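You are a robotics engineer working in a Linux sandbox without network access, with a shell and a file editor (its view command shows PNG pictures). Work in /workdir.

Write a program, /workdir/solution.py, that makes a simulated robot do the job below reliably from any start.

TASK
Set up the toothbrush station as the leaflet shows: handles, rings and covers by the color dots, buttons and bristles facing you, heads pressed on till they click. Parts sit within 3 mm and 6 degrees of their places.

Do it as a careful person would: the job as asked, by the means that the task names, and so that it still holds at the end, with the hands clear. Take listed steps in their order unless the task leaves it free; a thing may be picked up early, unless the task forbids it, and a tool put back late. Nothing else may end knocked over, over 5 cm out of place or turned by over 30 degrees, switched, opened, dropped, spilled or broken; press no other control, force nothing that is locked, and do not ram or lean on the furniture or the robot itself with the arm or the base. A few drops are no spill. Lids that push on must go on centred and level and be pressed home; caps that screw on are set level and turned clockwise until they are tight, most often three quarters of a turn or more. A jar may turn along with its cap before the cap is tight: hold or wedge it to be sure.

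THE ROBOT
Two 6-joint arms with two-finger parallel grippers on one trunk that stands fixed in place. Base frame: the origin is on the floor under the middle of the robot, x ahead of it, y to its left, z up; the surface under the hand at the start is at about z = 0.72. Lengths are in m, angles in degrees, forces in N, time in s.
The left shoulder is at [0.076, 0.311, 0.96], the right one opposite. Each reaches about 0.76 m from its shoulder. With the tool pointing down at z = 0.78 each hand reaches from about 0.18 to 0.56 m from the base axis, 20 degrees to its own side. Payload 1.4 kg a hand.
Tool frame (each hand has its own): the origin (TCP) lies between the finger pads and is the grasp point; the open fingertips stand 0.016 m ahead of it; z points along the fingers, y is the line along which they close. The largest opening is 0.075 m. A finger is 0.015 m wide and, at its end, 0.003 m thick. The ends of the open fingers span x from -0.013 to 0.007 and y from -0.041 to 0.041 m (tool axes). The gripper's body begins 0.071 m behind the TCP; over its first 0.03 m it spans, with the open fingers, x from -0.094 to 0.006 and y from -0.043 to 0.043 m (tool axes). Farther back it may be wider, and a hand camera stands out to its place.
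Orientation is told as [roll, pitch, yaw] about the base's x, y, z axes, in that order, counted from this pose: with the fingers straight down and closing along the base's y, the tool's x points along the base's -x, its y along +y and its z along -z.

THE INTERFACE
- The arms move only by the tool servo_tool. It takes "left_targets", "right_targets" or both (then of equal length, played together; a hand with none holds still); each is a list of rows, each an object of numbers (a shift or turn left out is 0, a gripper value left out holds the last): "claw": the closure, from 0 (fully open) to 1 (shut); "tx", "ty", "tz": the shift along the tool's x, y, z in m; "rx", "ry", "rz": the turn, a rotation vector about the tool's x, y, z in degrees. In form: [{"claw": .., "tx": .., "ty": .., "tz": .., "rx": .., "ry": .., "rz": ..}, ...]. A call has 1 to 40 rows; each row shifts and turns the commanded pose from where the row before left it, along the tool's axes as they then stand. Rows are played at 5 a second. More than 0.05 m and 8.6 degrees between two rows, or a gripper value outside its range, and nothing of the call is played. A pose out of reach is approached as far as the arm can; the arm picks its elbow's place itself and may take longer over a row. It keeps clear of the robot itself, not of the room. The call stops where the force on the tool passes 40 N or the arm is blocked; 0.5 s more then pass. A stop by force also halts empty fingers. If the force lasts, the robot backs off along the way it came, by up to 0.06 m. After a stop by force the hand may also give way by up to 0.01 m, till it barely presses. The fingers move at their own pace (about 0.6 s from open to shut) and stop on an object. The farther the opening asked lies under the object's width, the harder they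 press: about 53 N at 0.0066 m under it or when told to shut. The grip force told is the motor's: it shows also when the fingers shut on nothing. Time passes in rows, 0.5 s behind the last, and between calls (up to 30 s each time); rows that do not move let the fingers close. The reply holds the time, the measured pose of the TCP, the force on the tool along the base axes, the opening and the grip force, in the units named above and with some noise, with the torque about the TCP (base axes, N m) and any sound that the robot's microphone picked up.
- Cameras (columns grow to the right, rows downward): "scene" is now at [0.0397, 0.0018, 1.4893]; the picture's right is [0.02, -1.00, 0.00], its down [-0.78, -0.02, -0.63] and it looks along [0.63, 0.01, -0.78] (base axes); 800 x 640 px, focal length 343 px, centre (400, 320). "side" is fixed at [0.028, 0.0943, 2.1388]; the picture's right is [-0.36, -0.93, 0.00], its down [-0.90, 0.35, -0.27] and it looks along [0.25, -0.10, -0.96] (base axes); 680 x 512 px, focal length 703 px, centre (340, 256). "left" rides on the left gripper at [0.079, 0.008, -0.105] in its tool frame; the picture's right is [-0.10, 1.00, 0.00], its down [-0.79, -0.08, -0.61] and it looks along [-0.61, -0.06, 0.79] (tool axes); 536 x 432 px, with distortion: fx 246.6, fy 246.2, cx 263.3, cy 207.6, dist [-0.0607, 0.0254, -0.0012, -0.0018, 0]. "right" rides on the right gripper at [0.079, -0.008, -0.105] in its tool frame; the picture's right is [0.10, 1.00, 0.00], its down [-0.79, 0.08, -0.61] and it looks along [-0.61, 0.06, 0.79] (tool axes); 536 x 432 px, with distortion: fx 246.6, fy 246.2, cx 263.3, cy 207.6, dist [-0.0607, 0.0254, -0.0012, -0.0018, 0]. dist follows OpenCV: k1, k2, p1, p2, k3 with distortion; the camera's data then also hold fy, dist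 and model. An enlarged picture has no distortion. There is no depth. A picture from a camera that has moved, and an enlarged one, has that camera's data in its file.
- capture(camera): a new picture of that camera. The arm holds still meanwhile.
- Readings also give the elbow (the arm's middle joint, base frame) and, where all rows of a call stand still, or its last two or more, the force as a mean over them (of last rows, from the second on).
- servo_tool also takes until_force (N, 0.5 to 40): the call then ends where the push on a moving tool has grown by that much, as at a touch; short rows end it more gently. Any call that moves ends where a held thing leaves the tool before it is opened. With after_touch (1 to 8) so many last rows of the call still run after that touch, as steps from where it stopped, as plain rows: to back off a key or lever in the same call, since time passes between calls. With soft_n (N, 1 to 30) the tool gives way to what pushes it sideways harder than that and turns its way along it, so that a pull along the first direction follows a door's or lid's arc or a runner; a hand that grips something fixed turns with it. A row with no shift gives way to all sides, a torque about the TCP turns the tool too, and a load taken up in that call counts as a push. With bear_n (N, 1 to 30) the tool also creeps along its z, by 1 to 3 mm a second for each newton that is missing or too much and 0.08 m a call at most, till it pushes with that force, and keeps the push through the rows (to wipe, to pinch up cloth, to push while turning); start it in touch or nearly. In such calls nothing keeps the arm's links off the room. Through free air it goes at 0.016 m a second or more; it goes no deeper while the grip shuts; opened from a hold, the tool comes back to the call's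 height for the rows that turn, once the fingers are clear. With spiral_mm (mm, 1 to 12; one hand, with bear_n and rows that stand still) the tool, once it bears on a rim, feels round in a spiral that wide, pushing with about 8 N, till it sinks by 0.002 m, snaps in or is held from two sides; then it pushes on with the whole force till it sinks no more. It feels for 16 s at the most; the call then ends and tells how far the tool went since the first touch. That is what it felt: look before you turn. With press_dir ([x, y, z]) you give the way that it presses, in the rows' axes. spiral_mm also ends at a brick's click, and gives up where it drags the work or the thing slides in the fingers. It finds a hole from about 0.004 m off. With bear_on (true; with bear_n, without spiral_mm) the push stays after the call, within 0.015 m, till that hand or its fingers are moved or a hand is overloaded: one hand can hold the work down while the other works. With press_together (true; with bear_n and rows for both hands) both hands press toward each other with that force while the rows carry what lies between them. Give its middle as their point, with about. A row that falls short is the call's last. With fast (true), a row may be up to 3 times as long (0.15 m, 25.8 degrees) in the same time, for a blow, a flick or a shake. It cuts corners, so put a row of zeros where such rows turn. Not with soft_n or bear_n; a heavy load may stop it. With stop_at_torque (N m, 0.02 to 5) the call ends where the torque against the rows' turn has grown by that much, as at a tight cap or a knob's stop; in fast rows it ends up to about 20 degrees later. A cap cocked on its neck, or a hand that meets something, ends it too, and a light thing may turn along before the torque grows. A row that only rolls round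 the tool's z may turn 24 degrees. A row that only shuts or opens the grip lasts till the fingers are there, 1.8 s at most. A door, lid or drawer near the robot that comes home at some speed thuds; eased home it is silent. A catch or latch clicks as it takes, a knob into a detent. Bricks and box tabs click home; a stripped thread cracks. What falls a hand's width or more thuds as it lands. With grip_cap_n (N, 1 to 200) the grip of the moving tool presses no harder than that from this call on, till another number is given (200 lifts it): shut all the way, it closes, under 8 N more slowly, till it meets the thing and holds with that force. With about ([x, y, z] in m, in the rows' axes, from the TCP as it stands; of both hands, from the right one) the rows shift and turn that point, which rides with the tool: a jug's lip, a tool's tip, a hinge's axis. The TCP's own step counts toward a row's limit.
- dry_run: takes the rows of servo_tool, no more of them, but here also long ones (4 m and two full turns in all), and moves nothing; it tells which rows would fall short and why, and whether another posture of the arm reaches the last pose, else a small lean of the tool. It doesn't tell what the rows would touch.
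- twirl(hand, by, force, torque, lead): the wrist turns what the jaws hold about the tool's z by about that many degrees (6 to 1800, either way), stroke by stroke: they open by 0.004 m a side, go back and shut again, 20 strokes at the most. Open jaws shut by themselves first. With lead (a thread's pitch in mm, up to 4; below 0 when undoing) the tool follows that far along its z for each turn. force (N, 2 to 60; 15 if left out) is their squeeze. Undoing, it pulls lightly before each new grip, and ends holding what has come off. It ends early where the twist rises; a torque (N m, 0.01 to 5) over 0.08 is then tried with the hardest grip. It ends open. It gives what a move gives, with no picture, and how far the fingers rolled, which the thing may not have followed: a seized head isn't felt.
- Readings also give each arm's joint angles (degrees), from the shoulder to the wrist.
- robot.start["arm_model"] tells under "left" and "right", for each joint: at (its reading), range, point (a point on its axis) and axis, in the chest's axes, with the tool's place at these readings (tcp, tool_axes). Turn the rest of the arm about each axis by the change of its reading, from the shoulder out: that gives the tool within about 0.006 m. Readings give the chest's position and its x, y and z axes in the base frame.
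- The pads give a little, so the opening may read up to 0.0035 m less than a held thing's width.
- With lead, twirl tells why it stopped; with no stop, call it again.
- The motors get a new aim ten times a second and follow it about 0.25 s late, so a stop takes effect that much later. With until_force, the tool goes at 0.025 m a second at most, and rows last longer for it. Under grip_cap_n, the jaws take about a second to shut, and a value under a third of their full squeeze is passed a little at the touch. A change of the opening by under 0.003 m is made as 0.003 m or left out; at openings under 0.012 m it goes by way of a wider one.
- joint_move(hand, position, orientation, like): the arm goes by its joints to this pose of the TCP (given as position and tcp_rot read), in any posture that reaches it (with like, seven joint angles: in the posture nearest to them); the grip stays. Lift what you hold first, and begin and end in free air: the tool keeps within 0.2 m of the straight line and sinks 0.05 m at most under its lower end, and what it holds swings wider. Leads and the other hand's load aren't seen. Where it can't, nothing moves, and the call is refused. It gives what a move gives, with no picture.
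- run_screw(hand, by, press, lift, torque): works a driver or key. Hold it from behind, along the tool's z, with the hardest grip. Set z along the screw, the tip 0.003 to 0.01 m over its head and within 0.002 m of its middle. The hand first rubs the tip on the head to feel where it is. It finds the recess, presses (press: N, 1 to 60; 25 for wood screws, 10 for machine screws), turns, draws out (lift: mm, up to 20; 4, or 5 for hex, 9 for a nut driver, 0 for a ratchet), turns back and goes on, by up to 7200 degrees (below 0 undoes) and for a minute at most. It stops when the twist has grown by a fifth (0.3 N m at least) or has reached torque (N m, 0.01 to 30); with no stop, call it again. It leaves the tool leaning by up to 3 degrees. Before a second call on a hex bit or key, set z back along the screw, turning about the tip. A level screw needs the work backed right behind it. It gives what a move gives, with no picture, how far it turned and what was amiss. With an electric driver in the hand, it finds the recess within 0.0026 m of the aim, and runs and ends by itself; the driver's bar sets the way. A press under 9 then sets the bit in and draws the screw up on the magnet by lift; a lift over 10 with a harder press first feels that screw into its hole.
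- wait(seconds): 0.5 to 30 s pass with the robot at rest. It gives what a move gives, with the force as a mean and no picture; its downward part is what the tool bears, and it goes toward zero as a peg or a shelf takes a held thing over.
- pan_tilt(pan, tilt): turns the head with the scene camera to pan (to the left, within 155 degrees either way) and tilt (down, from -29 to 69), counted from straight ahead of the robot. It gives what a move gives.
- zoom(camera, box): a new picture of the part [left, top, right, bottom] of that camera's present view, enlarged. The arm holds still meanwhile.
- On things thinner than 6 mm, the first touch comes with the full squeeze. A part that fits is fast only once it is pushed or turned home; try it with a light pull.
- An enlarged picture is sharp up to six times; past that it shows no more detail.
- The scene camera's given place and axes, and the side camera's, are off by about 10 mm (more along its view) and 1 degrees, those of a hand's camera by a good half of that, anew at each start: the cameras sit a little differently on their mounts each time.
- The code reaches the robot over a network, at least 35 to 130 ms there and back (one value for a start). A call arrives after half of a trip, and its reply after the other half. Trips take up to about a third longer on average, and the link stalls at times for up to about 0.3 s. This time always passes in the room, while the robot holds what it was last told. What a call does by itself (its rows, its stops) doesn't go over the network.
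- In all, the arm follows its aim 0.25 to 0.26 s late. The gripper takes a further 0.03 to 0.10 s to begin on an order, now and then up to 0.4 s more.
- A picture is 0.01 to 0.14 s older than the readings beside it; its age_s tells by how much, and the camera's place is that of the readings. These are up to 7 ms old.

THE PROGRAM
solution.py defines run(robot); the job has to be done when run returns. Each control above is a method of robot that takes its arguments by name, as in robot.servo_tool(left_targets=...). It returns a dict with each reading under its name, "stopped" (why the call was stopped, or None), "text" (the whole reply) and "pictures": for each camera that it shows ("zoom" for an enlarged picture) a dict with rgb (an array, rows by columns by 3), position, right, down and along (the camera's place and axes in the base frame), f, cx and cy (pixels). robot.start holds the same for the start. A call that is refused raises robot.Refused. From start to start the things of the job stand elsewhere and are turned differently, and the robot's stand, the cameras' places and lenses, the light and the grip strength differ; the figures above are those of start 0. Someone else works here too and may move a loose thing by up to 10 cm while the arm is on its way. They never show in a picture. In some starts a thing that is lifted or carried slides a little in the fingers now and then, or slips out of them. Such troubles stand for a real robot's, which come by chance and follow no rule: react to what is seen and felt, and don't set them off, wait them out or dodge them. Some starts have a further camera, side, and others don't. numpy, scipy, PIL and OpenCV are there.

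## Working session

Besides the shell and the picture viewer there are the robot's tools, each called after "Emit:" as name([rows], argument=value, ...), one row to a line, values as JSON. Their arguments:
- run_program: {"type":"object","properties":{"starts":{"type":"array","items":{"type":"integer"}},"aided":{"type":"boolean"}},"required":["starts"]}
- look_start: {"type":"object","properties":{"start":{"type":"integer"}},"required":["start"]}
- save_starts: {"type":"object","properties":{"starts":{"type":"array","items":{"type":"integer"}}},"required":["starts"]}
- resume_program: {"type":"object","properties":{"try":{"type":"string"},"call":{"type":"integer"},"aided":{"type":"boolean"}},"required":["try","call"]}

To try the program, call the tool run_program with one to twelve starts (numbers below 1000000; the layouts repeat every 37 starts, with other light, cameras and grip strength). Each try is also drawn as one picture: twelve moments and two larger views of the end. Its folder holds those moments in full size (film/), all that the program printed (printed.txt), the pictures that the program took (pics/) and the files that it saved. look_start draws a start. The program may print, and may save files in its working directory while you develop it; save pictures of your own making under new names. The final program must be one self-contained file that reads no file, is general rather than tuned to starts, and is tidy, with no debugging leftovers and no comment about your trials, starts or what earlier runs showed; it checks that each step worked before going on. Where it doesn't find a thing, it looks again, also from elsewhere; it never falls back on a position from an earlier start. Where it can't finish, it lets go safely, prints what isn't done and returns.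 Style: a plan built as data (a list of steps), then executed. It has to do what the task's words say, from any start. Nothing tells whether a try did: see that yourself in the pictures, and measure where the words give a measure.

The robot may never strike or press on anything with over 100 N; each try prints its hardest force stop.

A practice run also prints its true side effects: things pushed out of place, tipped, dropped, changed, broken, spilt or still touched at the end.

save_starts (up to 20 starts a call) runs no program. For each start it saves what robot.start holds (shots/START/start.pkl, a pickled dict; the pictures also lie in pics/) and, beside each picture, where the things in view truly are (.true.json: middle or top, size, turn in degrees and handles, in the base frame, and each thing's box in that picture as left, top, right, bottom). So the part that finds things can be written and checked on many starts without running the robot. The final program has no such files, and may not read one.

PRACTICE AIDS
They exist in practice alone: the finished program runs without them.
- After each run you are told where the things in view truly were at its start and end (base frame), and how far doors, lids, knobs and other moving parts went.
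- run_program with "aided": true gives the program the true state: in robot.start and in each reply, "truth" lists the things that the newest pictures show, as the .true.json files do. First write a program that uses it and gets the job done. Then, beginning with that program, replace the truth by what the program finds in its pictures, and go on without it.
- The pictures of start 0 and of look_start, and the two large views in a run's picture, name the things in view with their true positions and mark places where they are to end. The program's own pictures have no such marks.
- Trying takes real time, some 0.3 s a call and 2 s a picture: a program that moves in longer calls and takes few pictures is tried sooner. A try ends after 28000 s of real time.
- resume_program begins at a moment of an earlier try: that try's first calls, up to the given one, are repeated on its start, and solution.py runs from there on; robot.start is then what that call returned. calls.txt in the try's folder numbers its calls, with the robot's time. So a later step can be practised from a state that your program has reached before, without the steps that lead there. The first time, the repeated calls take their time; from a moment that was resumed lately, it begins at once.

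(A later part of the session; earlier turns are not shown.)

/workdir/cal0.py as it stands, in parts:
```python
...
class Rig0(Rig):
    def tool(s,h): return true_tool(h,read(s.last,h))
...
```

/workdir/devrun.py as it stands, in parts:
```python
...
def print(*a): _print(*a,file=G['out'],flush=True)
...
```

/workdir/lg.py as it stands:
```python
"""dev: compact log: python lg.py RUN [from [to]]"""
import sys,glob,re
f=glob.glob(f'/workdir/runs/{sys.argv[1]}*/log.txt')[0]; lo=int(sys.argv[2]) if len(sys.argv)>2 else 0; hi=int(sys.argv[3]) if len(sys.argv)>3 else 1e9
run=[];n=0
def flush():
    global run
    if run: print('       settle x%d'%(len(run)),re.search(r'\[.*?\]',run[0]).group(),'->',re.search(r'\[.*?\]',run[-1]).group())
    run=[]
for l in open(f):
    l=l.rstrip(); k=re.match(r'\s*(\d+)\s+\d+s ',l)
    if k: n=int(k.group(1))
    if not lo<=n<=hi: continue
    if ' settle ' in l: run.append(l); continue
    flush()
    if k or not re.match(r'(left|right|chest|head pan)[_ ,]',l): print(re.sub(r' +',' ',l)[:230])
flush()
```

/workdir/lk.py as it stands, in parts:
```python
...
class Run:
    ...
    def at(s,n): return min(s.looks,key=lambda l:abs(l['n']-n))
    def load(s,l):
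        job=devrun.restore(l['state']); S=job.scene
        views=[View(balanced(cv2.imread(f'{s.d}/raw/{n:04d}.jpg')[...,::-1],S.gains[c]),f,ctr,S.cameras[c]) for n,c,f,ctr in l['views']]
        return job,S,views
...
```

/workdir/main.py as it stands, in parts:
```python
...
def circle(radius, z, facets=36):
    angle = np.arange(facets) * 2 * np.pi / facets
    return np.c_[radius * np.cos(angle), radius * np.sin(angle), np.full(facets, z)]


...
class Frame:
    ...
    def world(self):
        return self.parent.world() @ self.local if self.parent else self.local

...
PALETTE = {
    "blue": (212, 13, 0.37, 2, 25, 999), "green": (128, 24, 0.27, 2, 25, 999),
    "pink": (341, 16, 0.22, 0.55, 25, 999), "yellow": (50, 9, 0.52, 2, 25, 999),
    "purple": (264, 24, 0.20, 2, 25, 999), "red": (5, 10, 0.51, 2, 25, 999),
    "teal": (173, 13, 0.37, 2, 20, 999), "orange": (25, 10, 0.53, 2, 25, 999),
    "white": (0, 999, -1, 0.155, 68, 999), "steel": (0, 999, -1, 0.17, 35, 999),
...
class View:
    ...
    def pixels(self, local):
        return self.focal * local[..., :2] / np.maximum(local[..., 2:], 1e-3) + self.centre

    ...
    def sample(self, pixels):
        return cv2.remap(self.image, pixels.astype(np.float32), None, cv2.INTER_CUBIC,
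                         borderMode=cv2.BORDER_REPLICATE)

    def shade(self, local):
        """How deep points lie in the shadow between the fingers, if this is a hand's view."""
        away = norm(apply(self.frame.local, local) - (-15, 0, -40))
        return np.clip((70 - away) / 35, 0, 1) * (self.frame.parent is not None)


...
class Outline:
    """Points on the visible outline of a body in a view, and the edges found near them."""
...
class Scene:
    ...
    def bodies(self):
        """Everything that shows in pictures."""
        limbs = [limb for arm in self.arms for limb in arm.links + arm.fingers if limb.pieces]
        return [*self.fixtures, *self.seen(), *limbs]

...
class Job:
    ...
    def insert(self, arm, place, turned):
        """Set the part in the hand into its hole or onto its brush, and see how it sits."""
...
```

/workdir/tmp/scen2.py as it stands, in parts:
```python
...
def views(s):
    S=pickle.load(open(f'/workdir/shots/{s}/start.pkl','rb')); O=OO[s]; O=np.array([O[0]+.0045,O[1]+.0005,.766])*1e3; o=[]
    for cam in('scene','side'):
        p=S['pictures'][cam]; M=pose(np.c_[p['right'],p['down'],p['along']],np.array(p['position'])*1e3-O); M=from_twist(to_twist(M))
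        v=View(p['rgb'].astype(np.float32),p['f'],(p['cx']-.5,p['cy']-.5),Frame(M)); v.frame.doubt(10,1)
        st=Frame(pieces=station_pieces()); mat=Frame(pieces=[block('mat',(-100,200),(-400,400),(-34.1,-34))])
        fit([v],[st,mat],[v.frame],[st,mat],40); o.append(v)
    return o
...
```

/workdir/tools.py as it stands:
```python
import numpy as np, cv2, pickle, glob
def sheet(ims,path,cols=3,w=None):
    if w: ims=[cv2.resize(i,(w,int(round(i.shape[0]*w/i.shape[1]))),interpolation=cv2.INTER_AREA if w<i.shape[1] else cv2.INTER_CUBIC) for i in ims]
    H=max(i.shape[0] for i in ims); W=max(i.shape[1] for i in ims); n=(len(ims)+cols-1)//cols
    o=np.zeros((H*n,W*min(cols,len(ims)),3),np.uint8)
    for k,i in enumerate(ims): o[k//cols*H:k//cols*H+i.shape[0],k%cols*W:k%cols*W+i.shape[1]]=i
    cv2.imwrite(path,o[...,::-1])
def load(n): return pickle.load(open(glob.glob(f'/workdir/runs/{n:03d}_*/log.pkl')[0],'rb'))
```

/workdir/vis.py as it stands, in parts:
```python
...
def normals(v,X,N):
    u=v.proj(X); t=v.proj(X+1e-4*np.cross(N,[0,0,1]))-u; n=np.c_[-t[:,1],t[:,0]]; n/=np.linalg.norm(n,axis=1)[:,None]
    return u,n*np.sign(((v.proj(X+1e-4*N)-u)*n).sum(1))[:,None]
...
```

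View /workdir/tmp/a.png

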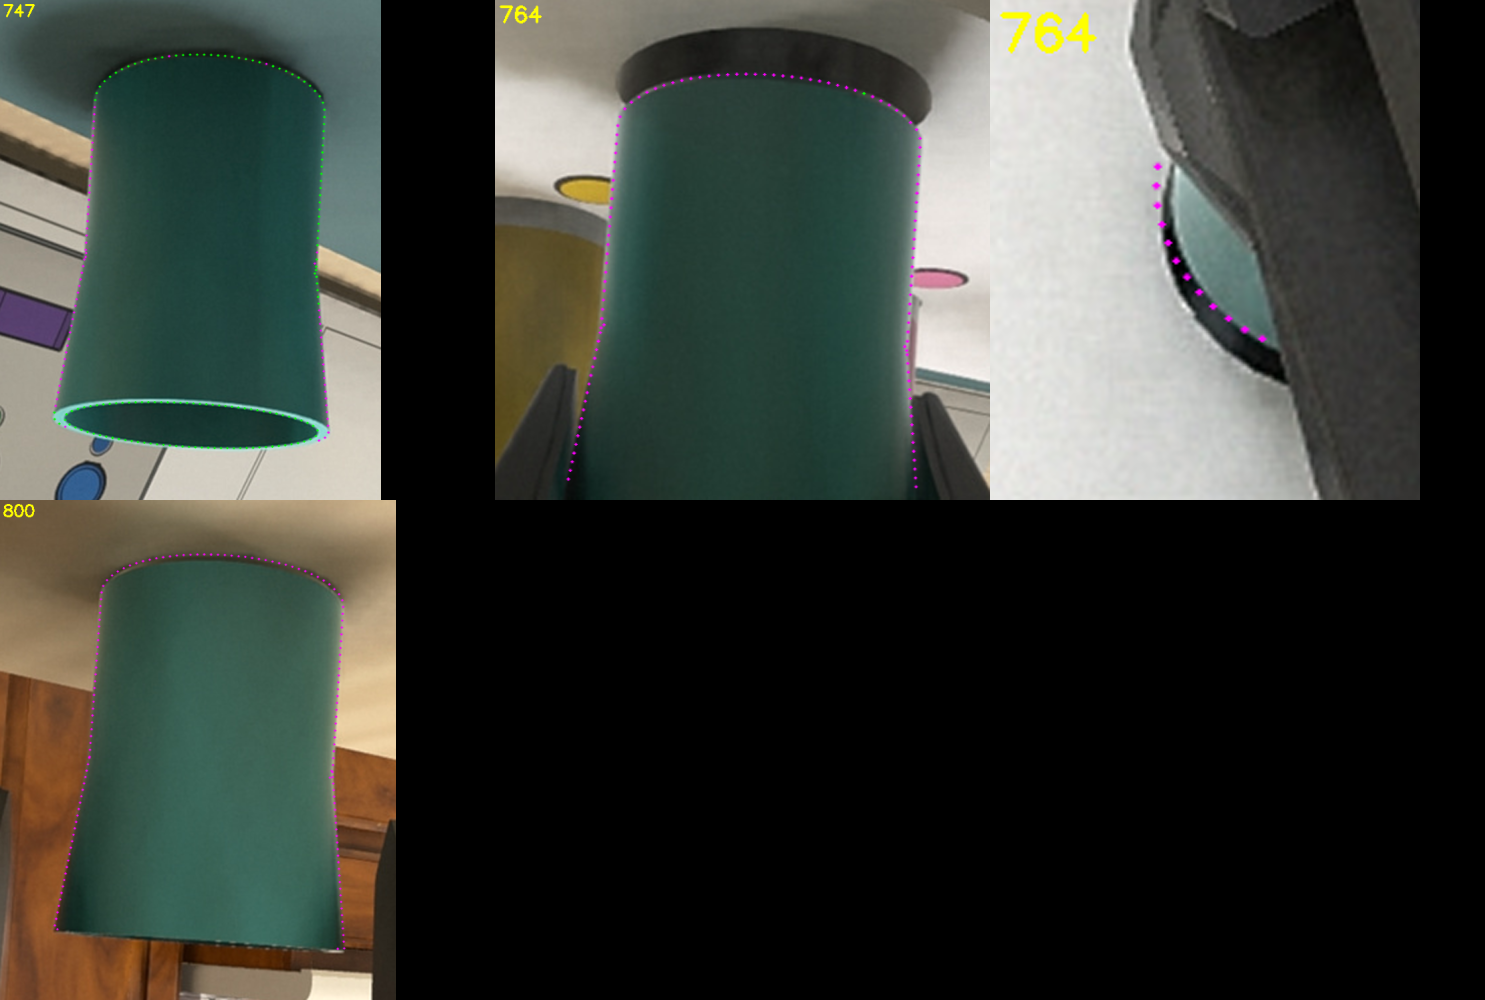

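```bash
cd /workdir && cat > tmp/prof.py <<'EOF'
import sys; sys.path.insert(0,'/workdir')
from lk import *
R=Run(sys.argv[1])
for n in sys.argv[2:]:
    l=R.at(int(n)); job,S,views=R.load(l); p=S.parts[l['parts'][0]]; v=views[0]
    fit(views,[S.station,p],[S.arms[l['arm']].tool,p],S.bodies(),l['reach'])
    o=Outline(v,p,S.bodies()); print(n,p,'scale',np.median(o.scale).round(1),'shade',o.shade.mean().round(2))
    for i in np.linspace(0,len(o.points)-1,8).astype(int)[:-1]:
        d=np.array([-4,-3,-2,-1.3,-.8,-.4,.5,1.2]); px=o.pixels[i]+d[:,None]*o.scale[i]*o.normals[i]; c=v.sample(px[None]); h=cv2.cvtColor(np.maximum(c,1),cv2.COLOR_RGB2HSV)[0]
        print('  ',COLOURS[o.inside[i]][:5],' '.join('%3d/%2d/%3d'%(a,b*100,c) for a,b,c in h))
EOF
python tmp/prof.py 017_start0 764 800 70 860; python lg.py 017_start0 840 872 | grep look | cut -c1-110
```

```text
764 the cup scale 5.1 shade 0.13
   teal 162/33/ 74 161/33/ 85 161/27/ 92 155/18/100 153/14/113 157/12/131  42/ 5/197  44/ 7/190
   teal 157/32/ 64 157/30/ 63 157/31/ 62 157/33/ 62 158/29/ 59 156/31/ 49 113/11/ 38  76/ 9/ 34
   teal 161/32/ 77 165/30/ 79 168/27/ 85 162/23/ 86 165/22/ 88 163/18/ 88  32/16/ 59  36/11/ 61
   teal 162/36/ 79 161/32/ 87 158/25/ 92 155/17/102 153/15/122 152/13/142  14/ 4/238 357/ 5/210
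   teal 166/46/ 70 165/44/ 79 165/41/ 86 165/34/ 94 158/23/108 145/17/125  49/41/104  43/56/103
   teal 164/48/ 42 164/49/ 41 167/45/ 34 172/46/ 22 161/25/ 16 132/ 8/ 16 167/31/ 40 167/46/ 33
   teal 163/44/ 67 162/42/ 69 162/39/ 74 162/33/ 84 159/31/ 90 146/22/ 94  53/25/130  44/59/114
800 the cup scale 5.5 shade 0.19
   teal 144/33/ 67 140/28/ 70 132/26/ 73 115/21/ 76  95/22/ 83  82/22/ 85  38/39/ 78  35/39/ 86
   teal 153/35/ 84 153/37/ 80 153/37/ 80 152/37/ 81 150/33/ 79  88/24/ 53  49/29/ 79  43/33/ 94
   teal 153/33/ 90 148/30/ 97 143/25/ 99 124/18/111 105/17/121  90/18/137  35/29/183  36/30/180
   teal 154/36/103 153/33/106 146/29/108 129/20/112 112/17/121  98/16/135  26/71/135  26/75/143
   teal 147/35/ 75 147/32/ 76 136/26/ 78 120/20/ 81  94/21/ 88  75/22/ 96  37/37/141  37/38/144
   teal 152/38/ 68 156/41/ 62 152/43/ 62 149/36/ 58 136/28/ 56 101/20/ 61  23/70/118  22/71/116
   teal 157/38/102 153/34/103 148/29/106 137/22/110 127/17/114 113/14/117  23/54/135  24/53/148
70 the green handle scale 5.8 shade 0.0
   green  40/12/136  34/11/137  27/11/149  39/10/146 126/11/131  69/ 6/149   0/ 0/255  59/ 0/254
   green  52/ 8/148  41/ 9/155  84/12/154 116/29/103 125/30/ 90 122/28/ 87  59/ 0/255  73/ 3/215
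   white  49/ 8/135  34/11/139  40/ 9/138  53/ 8/132  50/ 8/131  40/ 7/134 111/23/ 80 127/35/ 79
   white  34/ 7/185  34/ 8/193  39/ 7/199  37/ 8/207  42/ 8/218  43/ 8/226  41/11/201  37/11/209
   white  38/10/188  41/ 9/194  40/ 8/205  37/ 9/215  43/ 8/218  40/ 7/219  34/10/233  42/ 9/229
   white  31/10/146  27/11/151  29/10/149  35/10/153  31/12/156  35/11/164 265/28/ 85 263/29/ 81
   green 125/37/116 124/37/117 122/35/116 123/34/122 126/39/112 123/39/114  41/10/157  38/10/160
860 the timer scale 4.5 shade 0.0
   red   7/55/ 88   7/49/ 87   8/46/ 84  10/35/ 89  14/30/108  12/22/116  22/10/210  25/10/206
   red   6/54/116   3/50/124   3/50/124   4/49/121   4/49/122   3/50/119  20/12/ 56  71/ 6/ 54
   red  35/44/164  16/55/165   5/51/191   6/47/181   4/42/198   4/36/178  24/ 3/221  29/ 7/216
   sand  40/47/109  42/47/ 99  37/48/111  38/44/111  36/45/118  42/36/ 94  44/11/183  45/10/183
   sand  36/41/107  38/45/ 97  37/43/ 99  38/42/ 95  38/43/ 90  38/44/ 87  30/47/ 85  12/54/105
   sand  40/44/129  41/44/145  40/44/150  40/43/158  39/45/168  41/42/165  41/25/180  36/ 6/216
   sand  38/49/110  41/48/113  39/51/117  38/46/128  38/42/137  25/38/120 352/26/108 355/25/121
 846 1078s look timer 0.74/172 | tool [2.1 -0.3 0.7 -0.0 0.3 0.1] timer [0.8 -0.2 0.1 -0.0 0.1 0.0]
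 849 1083s look timer 0.61/171 | tool [0.6 0.0 0.2 -0.0 0.1 0.0] timer [-0.0 0.0 0.1 -0.0 0.0 0.0]
 853 1088s look timer 0.67/155 | tool [0.0 0.0 0.0 0.0 0.0 0.0] timer [-0.5 -0.6 0.5 -0.3 0.6 -0.0]
 856 1093s look st 0.98/445 timer 0.54/153 | tool [0.2 -0.2 -0.3 0.1 0.2 -0.0] timer [0.3 -0.5 -0.1 -0.1 0.0 -
 861 1098s look st 0.97/318 timer 0.44/115 | tool [-0.1 0.1 0.1 -0.1 -0.0 -0.1] timer [0.0 -0.0 -0.1 0.1 0.0 0
 864 1099s look st 0.97/291 timer 0.58/108 | tool [0.1 -0.1 -0.0 0.0 -0.0 -0.0] timer [-0.3 1.9 -0.1 1.3 0.3 0
 871 1107s look st 0.92/276 timer 0.64/90 | tool [-0.0 -0.0 -0.1 -0.0 0.0 0.0] timer [0.0 0.0 -0.0 -0.0 -0.0 -
```

```bash
cd /workdir && cat > tmp/bench.py <<'EOF'
"""replays all looks of runs; prints share statistics by sort; stores edge colours"""
import sys; sys.path.insert(0,'/workdir')
from lk import *
import collections
out=[]; cols=collections.defaultdict(list)
for name in sys.argv[2:]:
    R=Run(name)
    for l in R.looks:
        if l['kind']!='look': continue
        job,S,views=R.load(l); P=[S.parts[i] for i in l['parts']]; p=P[0]; arm=S.arms[l['arm']]; b=p.world().copy(); marks=[S.parts[i] for i in l['marks']]
        sh=fit(views,[S.station,*P,*marks],[arm.tool,*P],S.bodies(),l['reach'])
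        out.append((name,l['n'],p.sort,p.state,*sh[p],p.world(),arm.tool.world()))
        o=Outline(views[0],p,S.bodies())
        if len(o.points)>4 and sh[p][0]>.2:
            d=np.array([-2.5,-1.3,-.4,.4]); px=o.pixels[:,None]+(d[None]*o.scale[:,None])[...,None]*o.normals[:,None]; c=views[0].sample(px)
            for k in np.unique(o.inside): cols[COLOURS[k]].append(c[o.inside==k])
pickle.dump((out,{k:np.vstack(v) for k,v in cols.items()}),open(f'/workdir/tmp/bench_{sys.argv[1]}.pkl','wb'))
for s in KINDS:
    v=np.array([o[4] for o in out if o[2]==s]); print(s,len(v),np.percentile(v,[0,5,25,50,75]).round(2),[(o[0][-1],o[1],round(o[4],2)) for o in out if o[2]==s and o[4]<.4][:7])
EOF
time python tmp/bench.py a 017_start0 017_start5 017_start7
```

```text
handle 119 [0.49 0.58 0.75 0.84 0.88] []
tube 25 [0.24 0.31 0.46 0.54 0.65] [('5', 906, np.float64(0.24)), ('5', 911, np.float64(0.28))]
cup 54 [0.09 0.16 0.27 0.39 0.54] [('0', 758, np.float64(0.33)), ('0', 764, np.float64(0.25)), ('0', 769, np.float64(0.34)), ('0', 775, np.float64(0.25)), ('0', 779, np.float64(0.27)), ('0', 800, np.float64(0.24)), ('0', 825, np.float64(0.39))]
floss 21 [0.   0.02 0.43 0.56 0.66] [('5', 56, np.float64(0.31)), ('5', 734, np.float64(0.0)), ('5', 790, np.float64(0.02)), ('5', 822, np.float64(0.18)), ('5', 834, np.float64(0.07))]
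timer 14 [0.35 0.38 0.54 0.63 0.67] [('7', 1046, np.float64(0.4)), ('7', 1049, np.float64(0.35))]
cover 99 [0.19 0.31 0.56 0.68 0.77] [('5', 636, np.float64(0.37)), ('7', 732, np.float64(0.2)), ('7', 740, np.float64(0.2)), ('7', 748, np.float64(0.19)), ('7', 756, np.float64(0.22)), ('7', 764, np.float64(0.32)), ('7', 772, np.float64(0.27))]
head 92 [0.51 0.61 0.71 0.81 0.88] []
ring 91 [0.45 0.58 0.69 0.76 0.85] []
real	2m22.626s
user	1m53.435s
sys	0m1.483s
```

```bash
cd /workdir && python lk.py 017_start7 4 370 732 764 685f && cp tmp/a.png tmp/b.png && python lk.py 017_start5 4 370 56 734f 790f 822f 906 911 636 && python -c "
import cv2,numpy as np
a=cv2.imread('/workdir/tmp/a.png');b=cv2.imread('/workdir/tmp/b.png');w=max(a.shape[1],b.shape[1])
cv2.imwrite('/workdir/tmp/a.png',np.vstack([np.pad(x,((0,0),(0,w-x.shape[1]),(0,0))) for x in (b,a)]))"; python lg.py 017_start5 50 70 | cut -c1-330
```

```text
732 the blue cover share 0.35 [ 0.6 -0.2  1.9  1.6 -0.5  1.3]
764 the blue cover share 0.32 [ 0.1 -0.8  1.1  0.3  0.  -0.1]
685 the pink cover share 0.75 [ 1.3  1.   1.1  0.3 -7.4 -0. ]
56 the floss share 0.31 [-0.   0.  -0.   0.1  0.1 -0.1]
734 the floss share 0.00 [0. 0. 0. 0. 0. 0.]
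790 the floss share 0.00 [0. 0. 0. 0. 0. 0.]
822 the floss share 0.00 [0. 0. 0. 0. 0. 0.]
906 the tube share 0.00 [0. 0. 0. 0. 0. 0.]
911 the tube share 0.43 [-4.   1.7  0.4  0.3  5.6  6.8]
636 the blue cover share 0.37 [ 0.  -0.2  0.1 -0.  -0.   0. ]
       settle x1 [-0.4 -0.6 0.6 0.1 -0.1 -0.1] -> [-0.4 -0.6 0.6 0.1 -0.1 -0.1]
 52 81s gripped floss 39.5 19.9
 54 83s look floss 0.73/152 | tool [0.0 0.0 0.0 0.0 0.0 0.0] floss [0.4 0.1 0.3 0.0 -0.1 -0.1]
 54 83s put floss 15.4 upright [0.0 540.0 -42.0] 45.0
 54 83s travel left 28 19.6
 56 89s look floss 0.31/164 | tool [0.0 0.0 0.0 0.0 0.0 0.0] floss [-0.0 0.0 -0.0 0.1 0.0 -0.1]
       settle x2 [-1.4 -0.0 -0.4 -0.0 0.2 0.0] -> [-0.3 0.3 -0.4 -0.1 0.1 0.0]
 57 90s travel left 28 18.0
 67 104s look floss 0.45/158 | tool [0.2 0.1 0.7 -0.2 0.1 0.0] floss [-0.5 0.2 0.0 -0.2 -0.1 -0.5]
 67 104s == saved timer aside
 69 104s SURVEY floss gone from [ -3. 539. -17.] at [ 25. 574. -17.] tilt 0
 69 104s GRASP timer NONE cpu 16
 69 104s TROUBLE there is no way to take the timer
```

View /workdir/tmp/a.png

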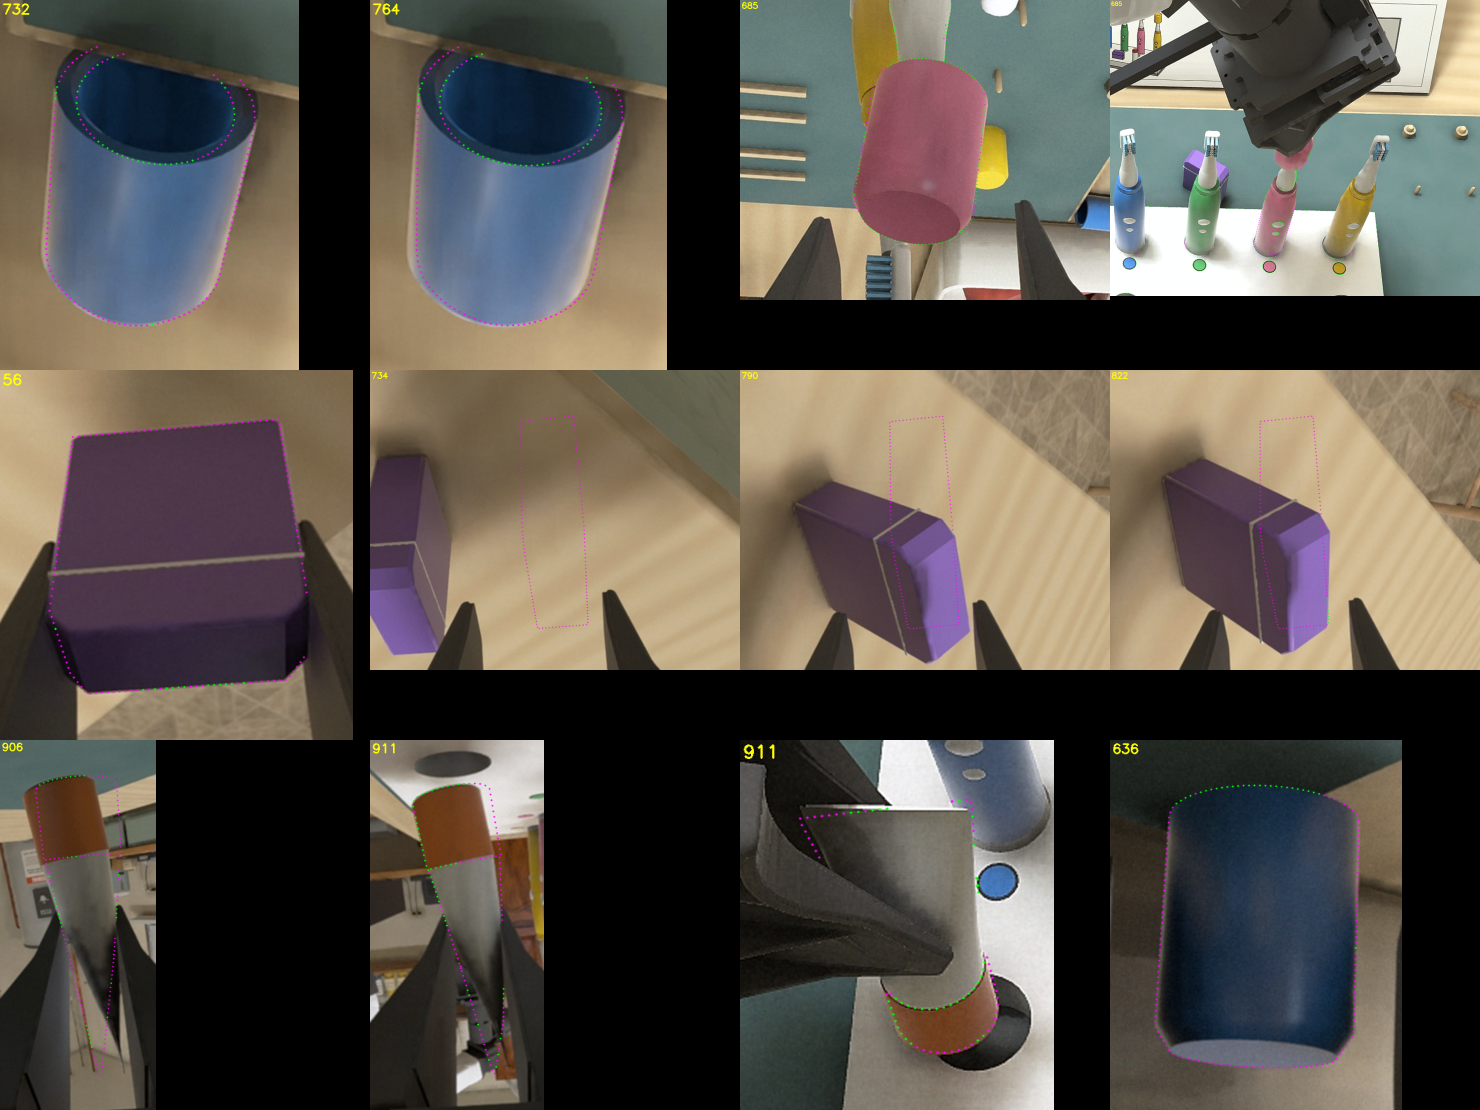

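```bash
cd /workdir && cat > tmp/sc.py <<'EOF'
import sys; sys.path.insert(0,'/workdir')
from dv import *
out,cols=pickle.load(open('/workdir/tmp/bench_a.pkl','rb')); ims=[]
for k in ('blue','green','pink','yellow','purple','teal','red','orange','white','bristle'):
    im=np.full((300,300,3),30,np.uint8); c=cols[k]; c=c[np.random.default_rng(0).permutation(len(c))[:2500]]
    h=cv2.cvtColor(np.maximum(c,1).astype(np.float32),cv2.COLOR_RGB2HSV)
    def xy(hh,s): return np.stack([150+170*s*np.cos(np.radians(hh)),150-170*s*np.sin(np.radians(hh))],-1)
    for j,col in ((3,(90,90,90)),(2,(255,60,60)),(0,(60,255,60))):
        P=xy(h[:,j,0],h[:,j,1]).astype(int).clip(0,299); im[P[:,1],P[:,0]]=col
    m_,w,lo,hi=PALETTE[k][:4]; w=min(w,180); a=np.linspace(m_-w,m_+w,30); P=np.vstack([xy(a,max(lo,0)),xy(a[::-1],min(hi,.85))]); cv2.polylines(im,[P.astype(np.int32)],True,(255,255,255),1)
    cv2.circle(im,(150,150),2,(255,255,0),-1); cv2.putText(im,k,(4,14),0,.5,(255,255,0),1); ims.append(im)
sheet(ims,'/workdir/tmp/a.png',5)
EOF
python tmp/sc.py; python lk.py 017_start5 2 700 69rf; cp tmp/a.png tmp/b.png; python tmp/sc.py
```

```text
(no output)
```

View /workdir/tmp/a.png

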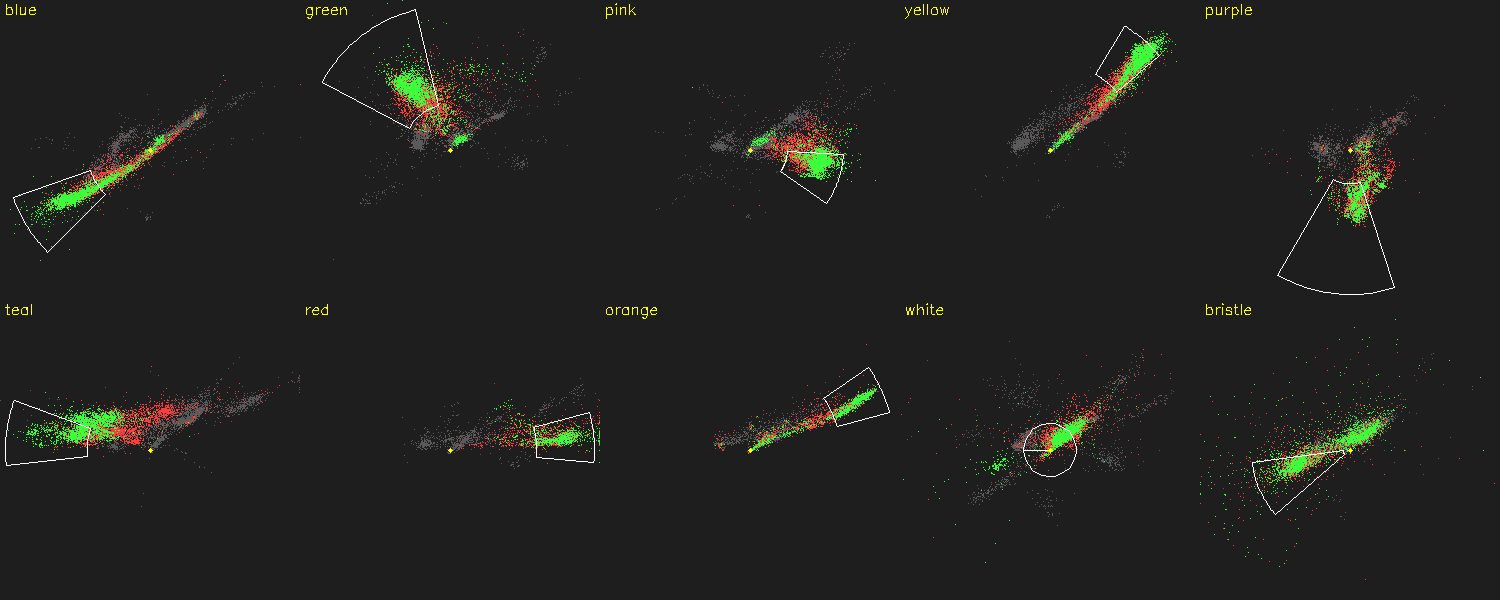

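View /workdir/tmp/b.png

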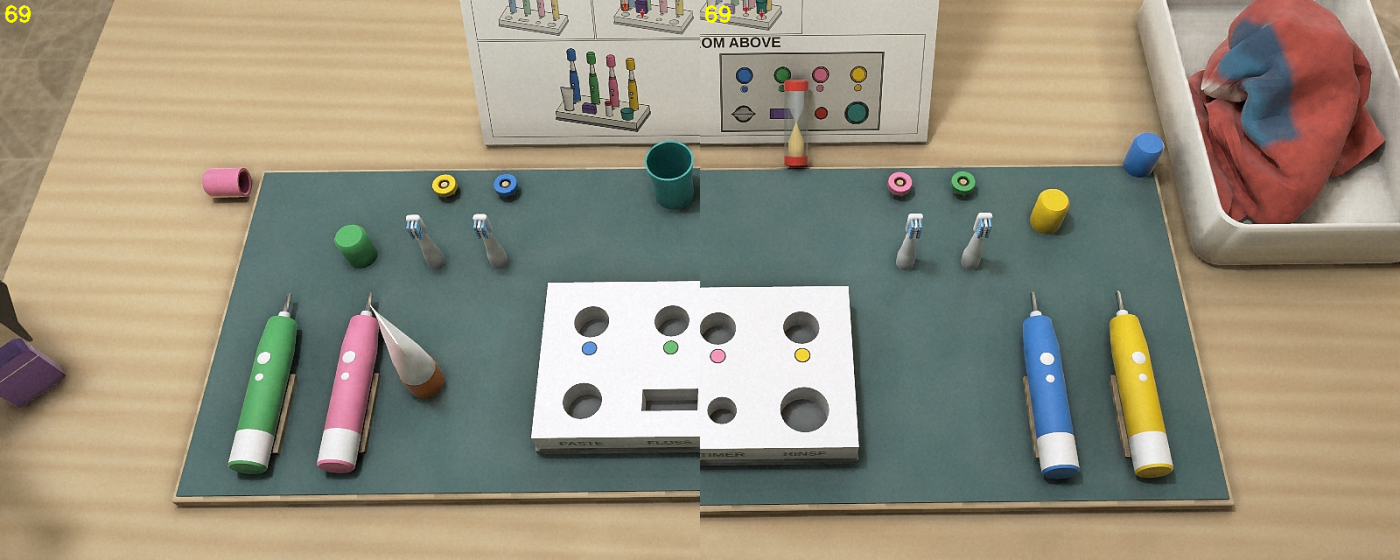

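```bash
cd /workdir; python lg.py 017_start5 159 201 | cut -c1-190; grep -n "JOINT_RANGE =" -A3 src/10_geometry.py; grep -E "GRASP|put " runs/017_start7/log.txt | sed -E 's/ +/ /g' | awk '{k=$0; sub(/^ ?[0-9]+ [0-9]+s/,"",k); sub(/cpu.*/,"",k); if(k!=p) print; p=k}' | head -18 | cut -c1-120
```

```text
 160 206s GRASP pink handle left cost 19.5 pitch 70 side -15 z 69 open 40 cpu 26
 160 206s travel right 18 20.1
 162 217s travel left 28 25.5
 165 221s look st 1.00/53 pink handle 0.95/430 | tool [-1.8 1.0 0.1 0.0 -0.5 -0.1] pink handle [-0.1 -0.2 -0.4 0.1 -0.0 0.2]
       settle x2 [-0.8 1.2 -0.2 -0.0 -0.4 0.0] -> [-0.1 0.2 -0.2 0.1 -0.3 -0.0]
 168 226s look st 0.76/20 pink handle 0.83/408 | tool [-0.5 -0.1 -0.3 -0.0 -0.2 0.0] pink handle [0.0 0.2 0.0 0.0 0.1 -0.0]
       settle x4 [1.8 0.4 -0.2 -0.1 -0.1 -0.0] -> [0.8 0.1 -0.3 -0.1 -0.2 0.0]
 173 232s gripped pink handle 22.4 40.2
 175 234s look st 0.98/273 pink handle 0.78/325 | tool [-0.3 -0.2 0.6 -0.1 0.1 0.0] pink handle [-1.8 -0.6 1.5 -1.2 -0.1 -0.2]
 175 234s put pink handle 3.4 home [30.0 -31.0 -22.0] 0.0
 175 234s travel left 28 17.0
 178 243s look st 1.00/689 pink handle 0.69/401 | tool [2.1 0.8 -0.1 -0.1 0.4 0.4] pink handle [0.8 0.3 0.0 0.5 -0.5 0.1]
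       settle x5 [-1.3 2.8 -0.6 0.9 0.0 -0.1] -> [-0.5 0.3 0.4 -0.2 -0.3 -0.0]
 184 248s look st 0.98/613 pink handle 0.85/232 | tool [0.7 -0.7 -0.4 0.2 0.1 0.1] pink handle [-0.4 0.2 -0.0 0.1 0.2 -0.0]
       settle x5 [-2.4 -0.8 0.2 -0.1 -0.2 -0.2] -> [0.4 0.5 -0.0 0.0 -0.4 -0.1]
 190 253s look st 0.98/607 pink handle 0.88/233 | tool [0.1 -0.0 0.0 0.0 0.0 0.1] pink handle [-0.1 0.1 -0.0 0.0 0.0 -0.1]
       settle x1 [0.1 0.5 -0.1 0.0 -0.4 -0.2] -> [0.1 0.5 -0.1 0.0 -0.4 -0.2]
 190 253s lined up pink handle [1.2 -1.4 4.3 0.1 -0.8 -0.3]
 194 257s look st 0.98/607 pink handle 0.80/214 | tool [-0.5 0.3 0.2 -0.0 -0.1 0.0] pink handle [-0.2 0.1 -0.0 0.1 0.1 -0.0]
 194 257s lowered pink handle [-0.6 0.9 -1.6 0.8 -0.1 -0.4]
 195 260s seated pink handle [0.1 -0.4 0.4 0.6 -0.1 -0.3] [1.1, 0.2, 1.2]
 201 267s look st 0.99/988 pink handle 0.84/510 | tool [0.3 0.2 -0.2 -0.1 0.0 0.1] pink handle [1.3 -0.5 0.1 -0.1 -0.4 -5.8]
 201 267s placed pink handle [1.2 -0.5 0.1 -0.1 -0.4 -6.1]
 truth pink toothbrush handle 201 [0.388, -0.001, 0.813] -96.0 0
115:JOINT_RANGE = np.array([[-148, 173], [-88, 118], [2, 175], [-88, 88], [2, 178], [-118, 118]])
116-FINGERS_DOWN = turn(Y, 180)
117-
118-
 41 66s GRASP floss NONE BLOCKED by the cup cpu 14
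 41 66s GRASP cup right cost 15.8 pitch 10 side 15 z 46 open 54 cpu 15
 51 82s put cup 15.4 upright [-75.0 -540.0 -42.0] -75.0
 66 103s GRASP floss NONE cpu 16
 82 103s GRASP green handle left cost 8.3 pitch 70 side -0 z 69 open 40 cpu 20
 95 128s put green handle 3.6 home [30.0 31.0 -22.0] 0.0
 121 158s GRASP yellow handle right cost 11.0 pitch 70 side -0 z 69 open 40 cpu 22
 133 180s put yellow handle 7.1 home [30.0 -93.0 -22.0] 0.0
 157 214s GRASP pink handle left cost 20.6 pitch 70 side -15 z 69 open 40 cpu 26
 172 246s put pink handle 3.0 home [30.0 -31.0 -22.0] 0.0
 217 292s GRASP pink handle left cost 5.6 pitch 30 side -75 z 111 open 41 cpu 32
 229 312s put pink handle 2.2 home [30.0 -31.0 -22.0] 0.0
 277 357s GRASP blue handle right cost 14.8 pitch 70 side 15 z 61 open 40 cpu 36
 293 383s put blue handle 3.9 home [30.0 93.0 -22.0] 0.0
 328 423s GRASP green ring right cost 3.1 pitch 10 side -0 z 15 open 34 cpu 39
 343 449s put green ring 0.8 home [30.0 31.0 100.0] 60.0
 368 472s GRASP yellow ring left cost 5.6 pitch 30 side -15 z 14 open 34 cpu 44
 381 494s put yellow ring 2.0 home [30.0 -93.0 100.0] -45.0
```

```bash
cd /workdir && python lk.py 017_start5 4 400 168 175 178 194 201; grep -E "truth" runs/017_start5/log.txt | head -5; python - <<'EOF'
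import pickle
L=pickle.load(open('/workdir/runs/017_start5/looks.pkl','rb'))
for l in L:
    if 160<l['n']<205: t=l['truth'].get('pink toothbrush handle'); print(l['n'],t['n'],t['centre'],t['yaw'],t['tilt'],[k for k in t if k not in('n','centre','yaw','tilt')])
EOF
```

```text
168 the pink handle share 0.83 [ 0.   0.1 -0.1 -0.   0.1 -0. ]
175 the pink handle share 0.75 [-1.8 -0.6  1.5 -1.2 -0.1 -0.2]
178 the pink handle share 0.68 [ 0.8  0.3  0.   0.5 -0.5  0.1]
194 the pink handle share 0.81 [-0.1  0.1 -0.   0.1  0.1 -0. ]
201 the pink handle share 0.84 [ 1.3 -0.5  0.1 -0.  -0.4 -5.8]
      truth green toothbrush handle 120 [0.387, 0.061, 0.813] -90.0 0
      truth yellow toothbrush handle 158 [0.387, -0.063, 0.813] -90.0 0
      truth pink toothbrush handle 201 [0.388, -0.001, 0.813] -96.0 0
      truth pink toothbrush handle 240 [0.387, 0.0, 0.813] -90.0 0
      truth blue toothbrush handle 276 [0.387, 0.123, 0.813] -87.0 0
165 165 [0.35, 0.306, 0.745] -90.0 90 ['name', 'size', 'foot_top_z']
168 168 [0.35, 0.306, 0.745] -90.0 90 ['name', 'size', 'foot_top_z']
175 175 [0.35, 0.308, 0.779] -88.0 90 ['name', 'size', 'foot_top_z']
178 178 [0.385, 0.001, 0.844] -96.0 2 ['name', 'size', 'foot_top_z']
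184 184 [0.386, -0.003, 0.841] -96.0 1 ['name', 'size', 'foot_top_z']
190 190 [0.387, -0.003, 0.84] -96.0 1 ['name', 'size', 'foot_top_z']
194 194 [0.386, -0.001, 0.834] -96.0 1 ['name', 'size', 'foot_top_z']
201 201 [0.388, -0.001, 0.813] -96.0 0 ['name', 'size', 'foot_top_z']
```

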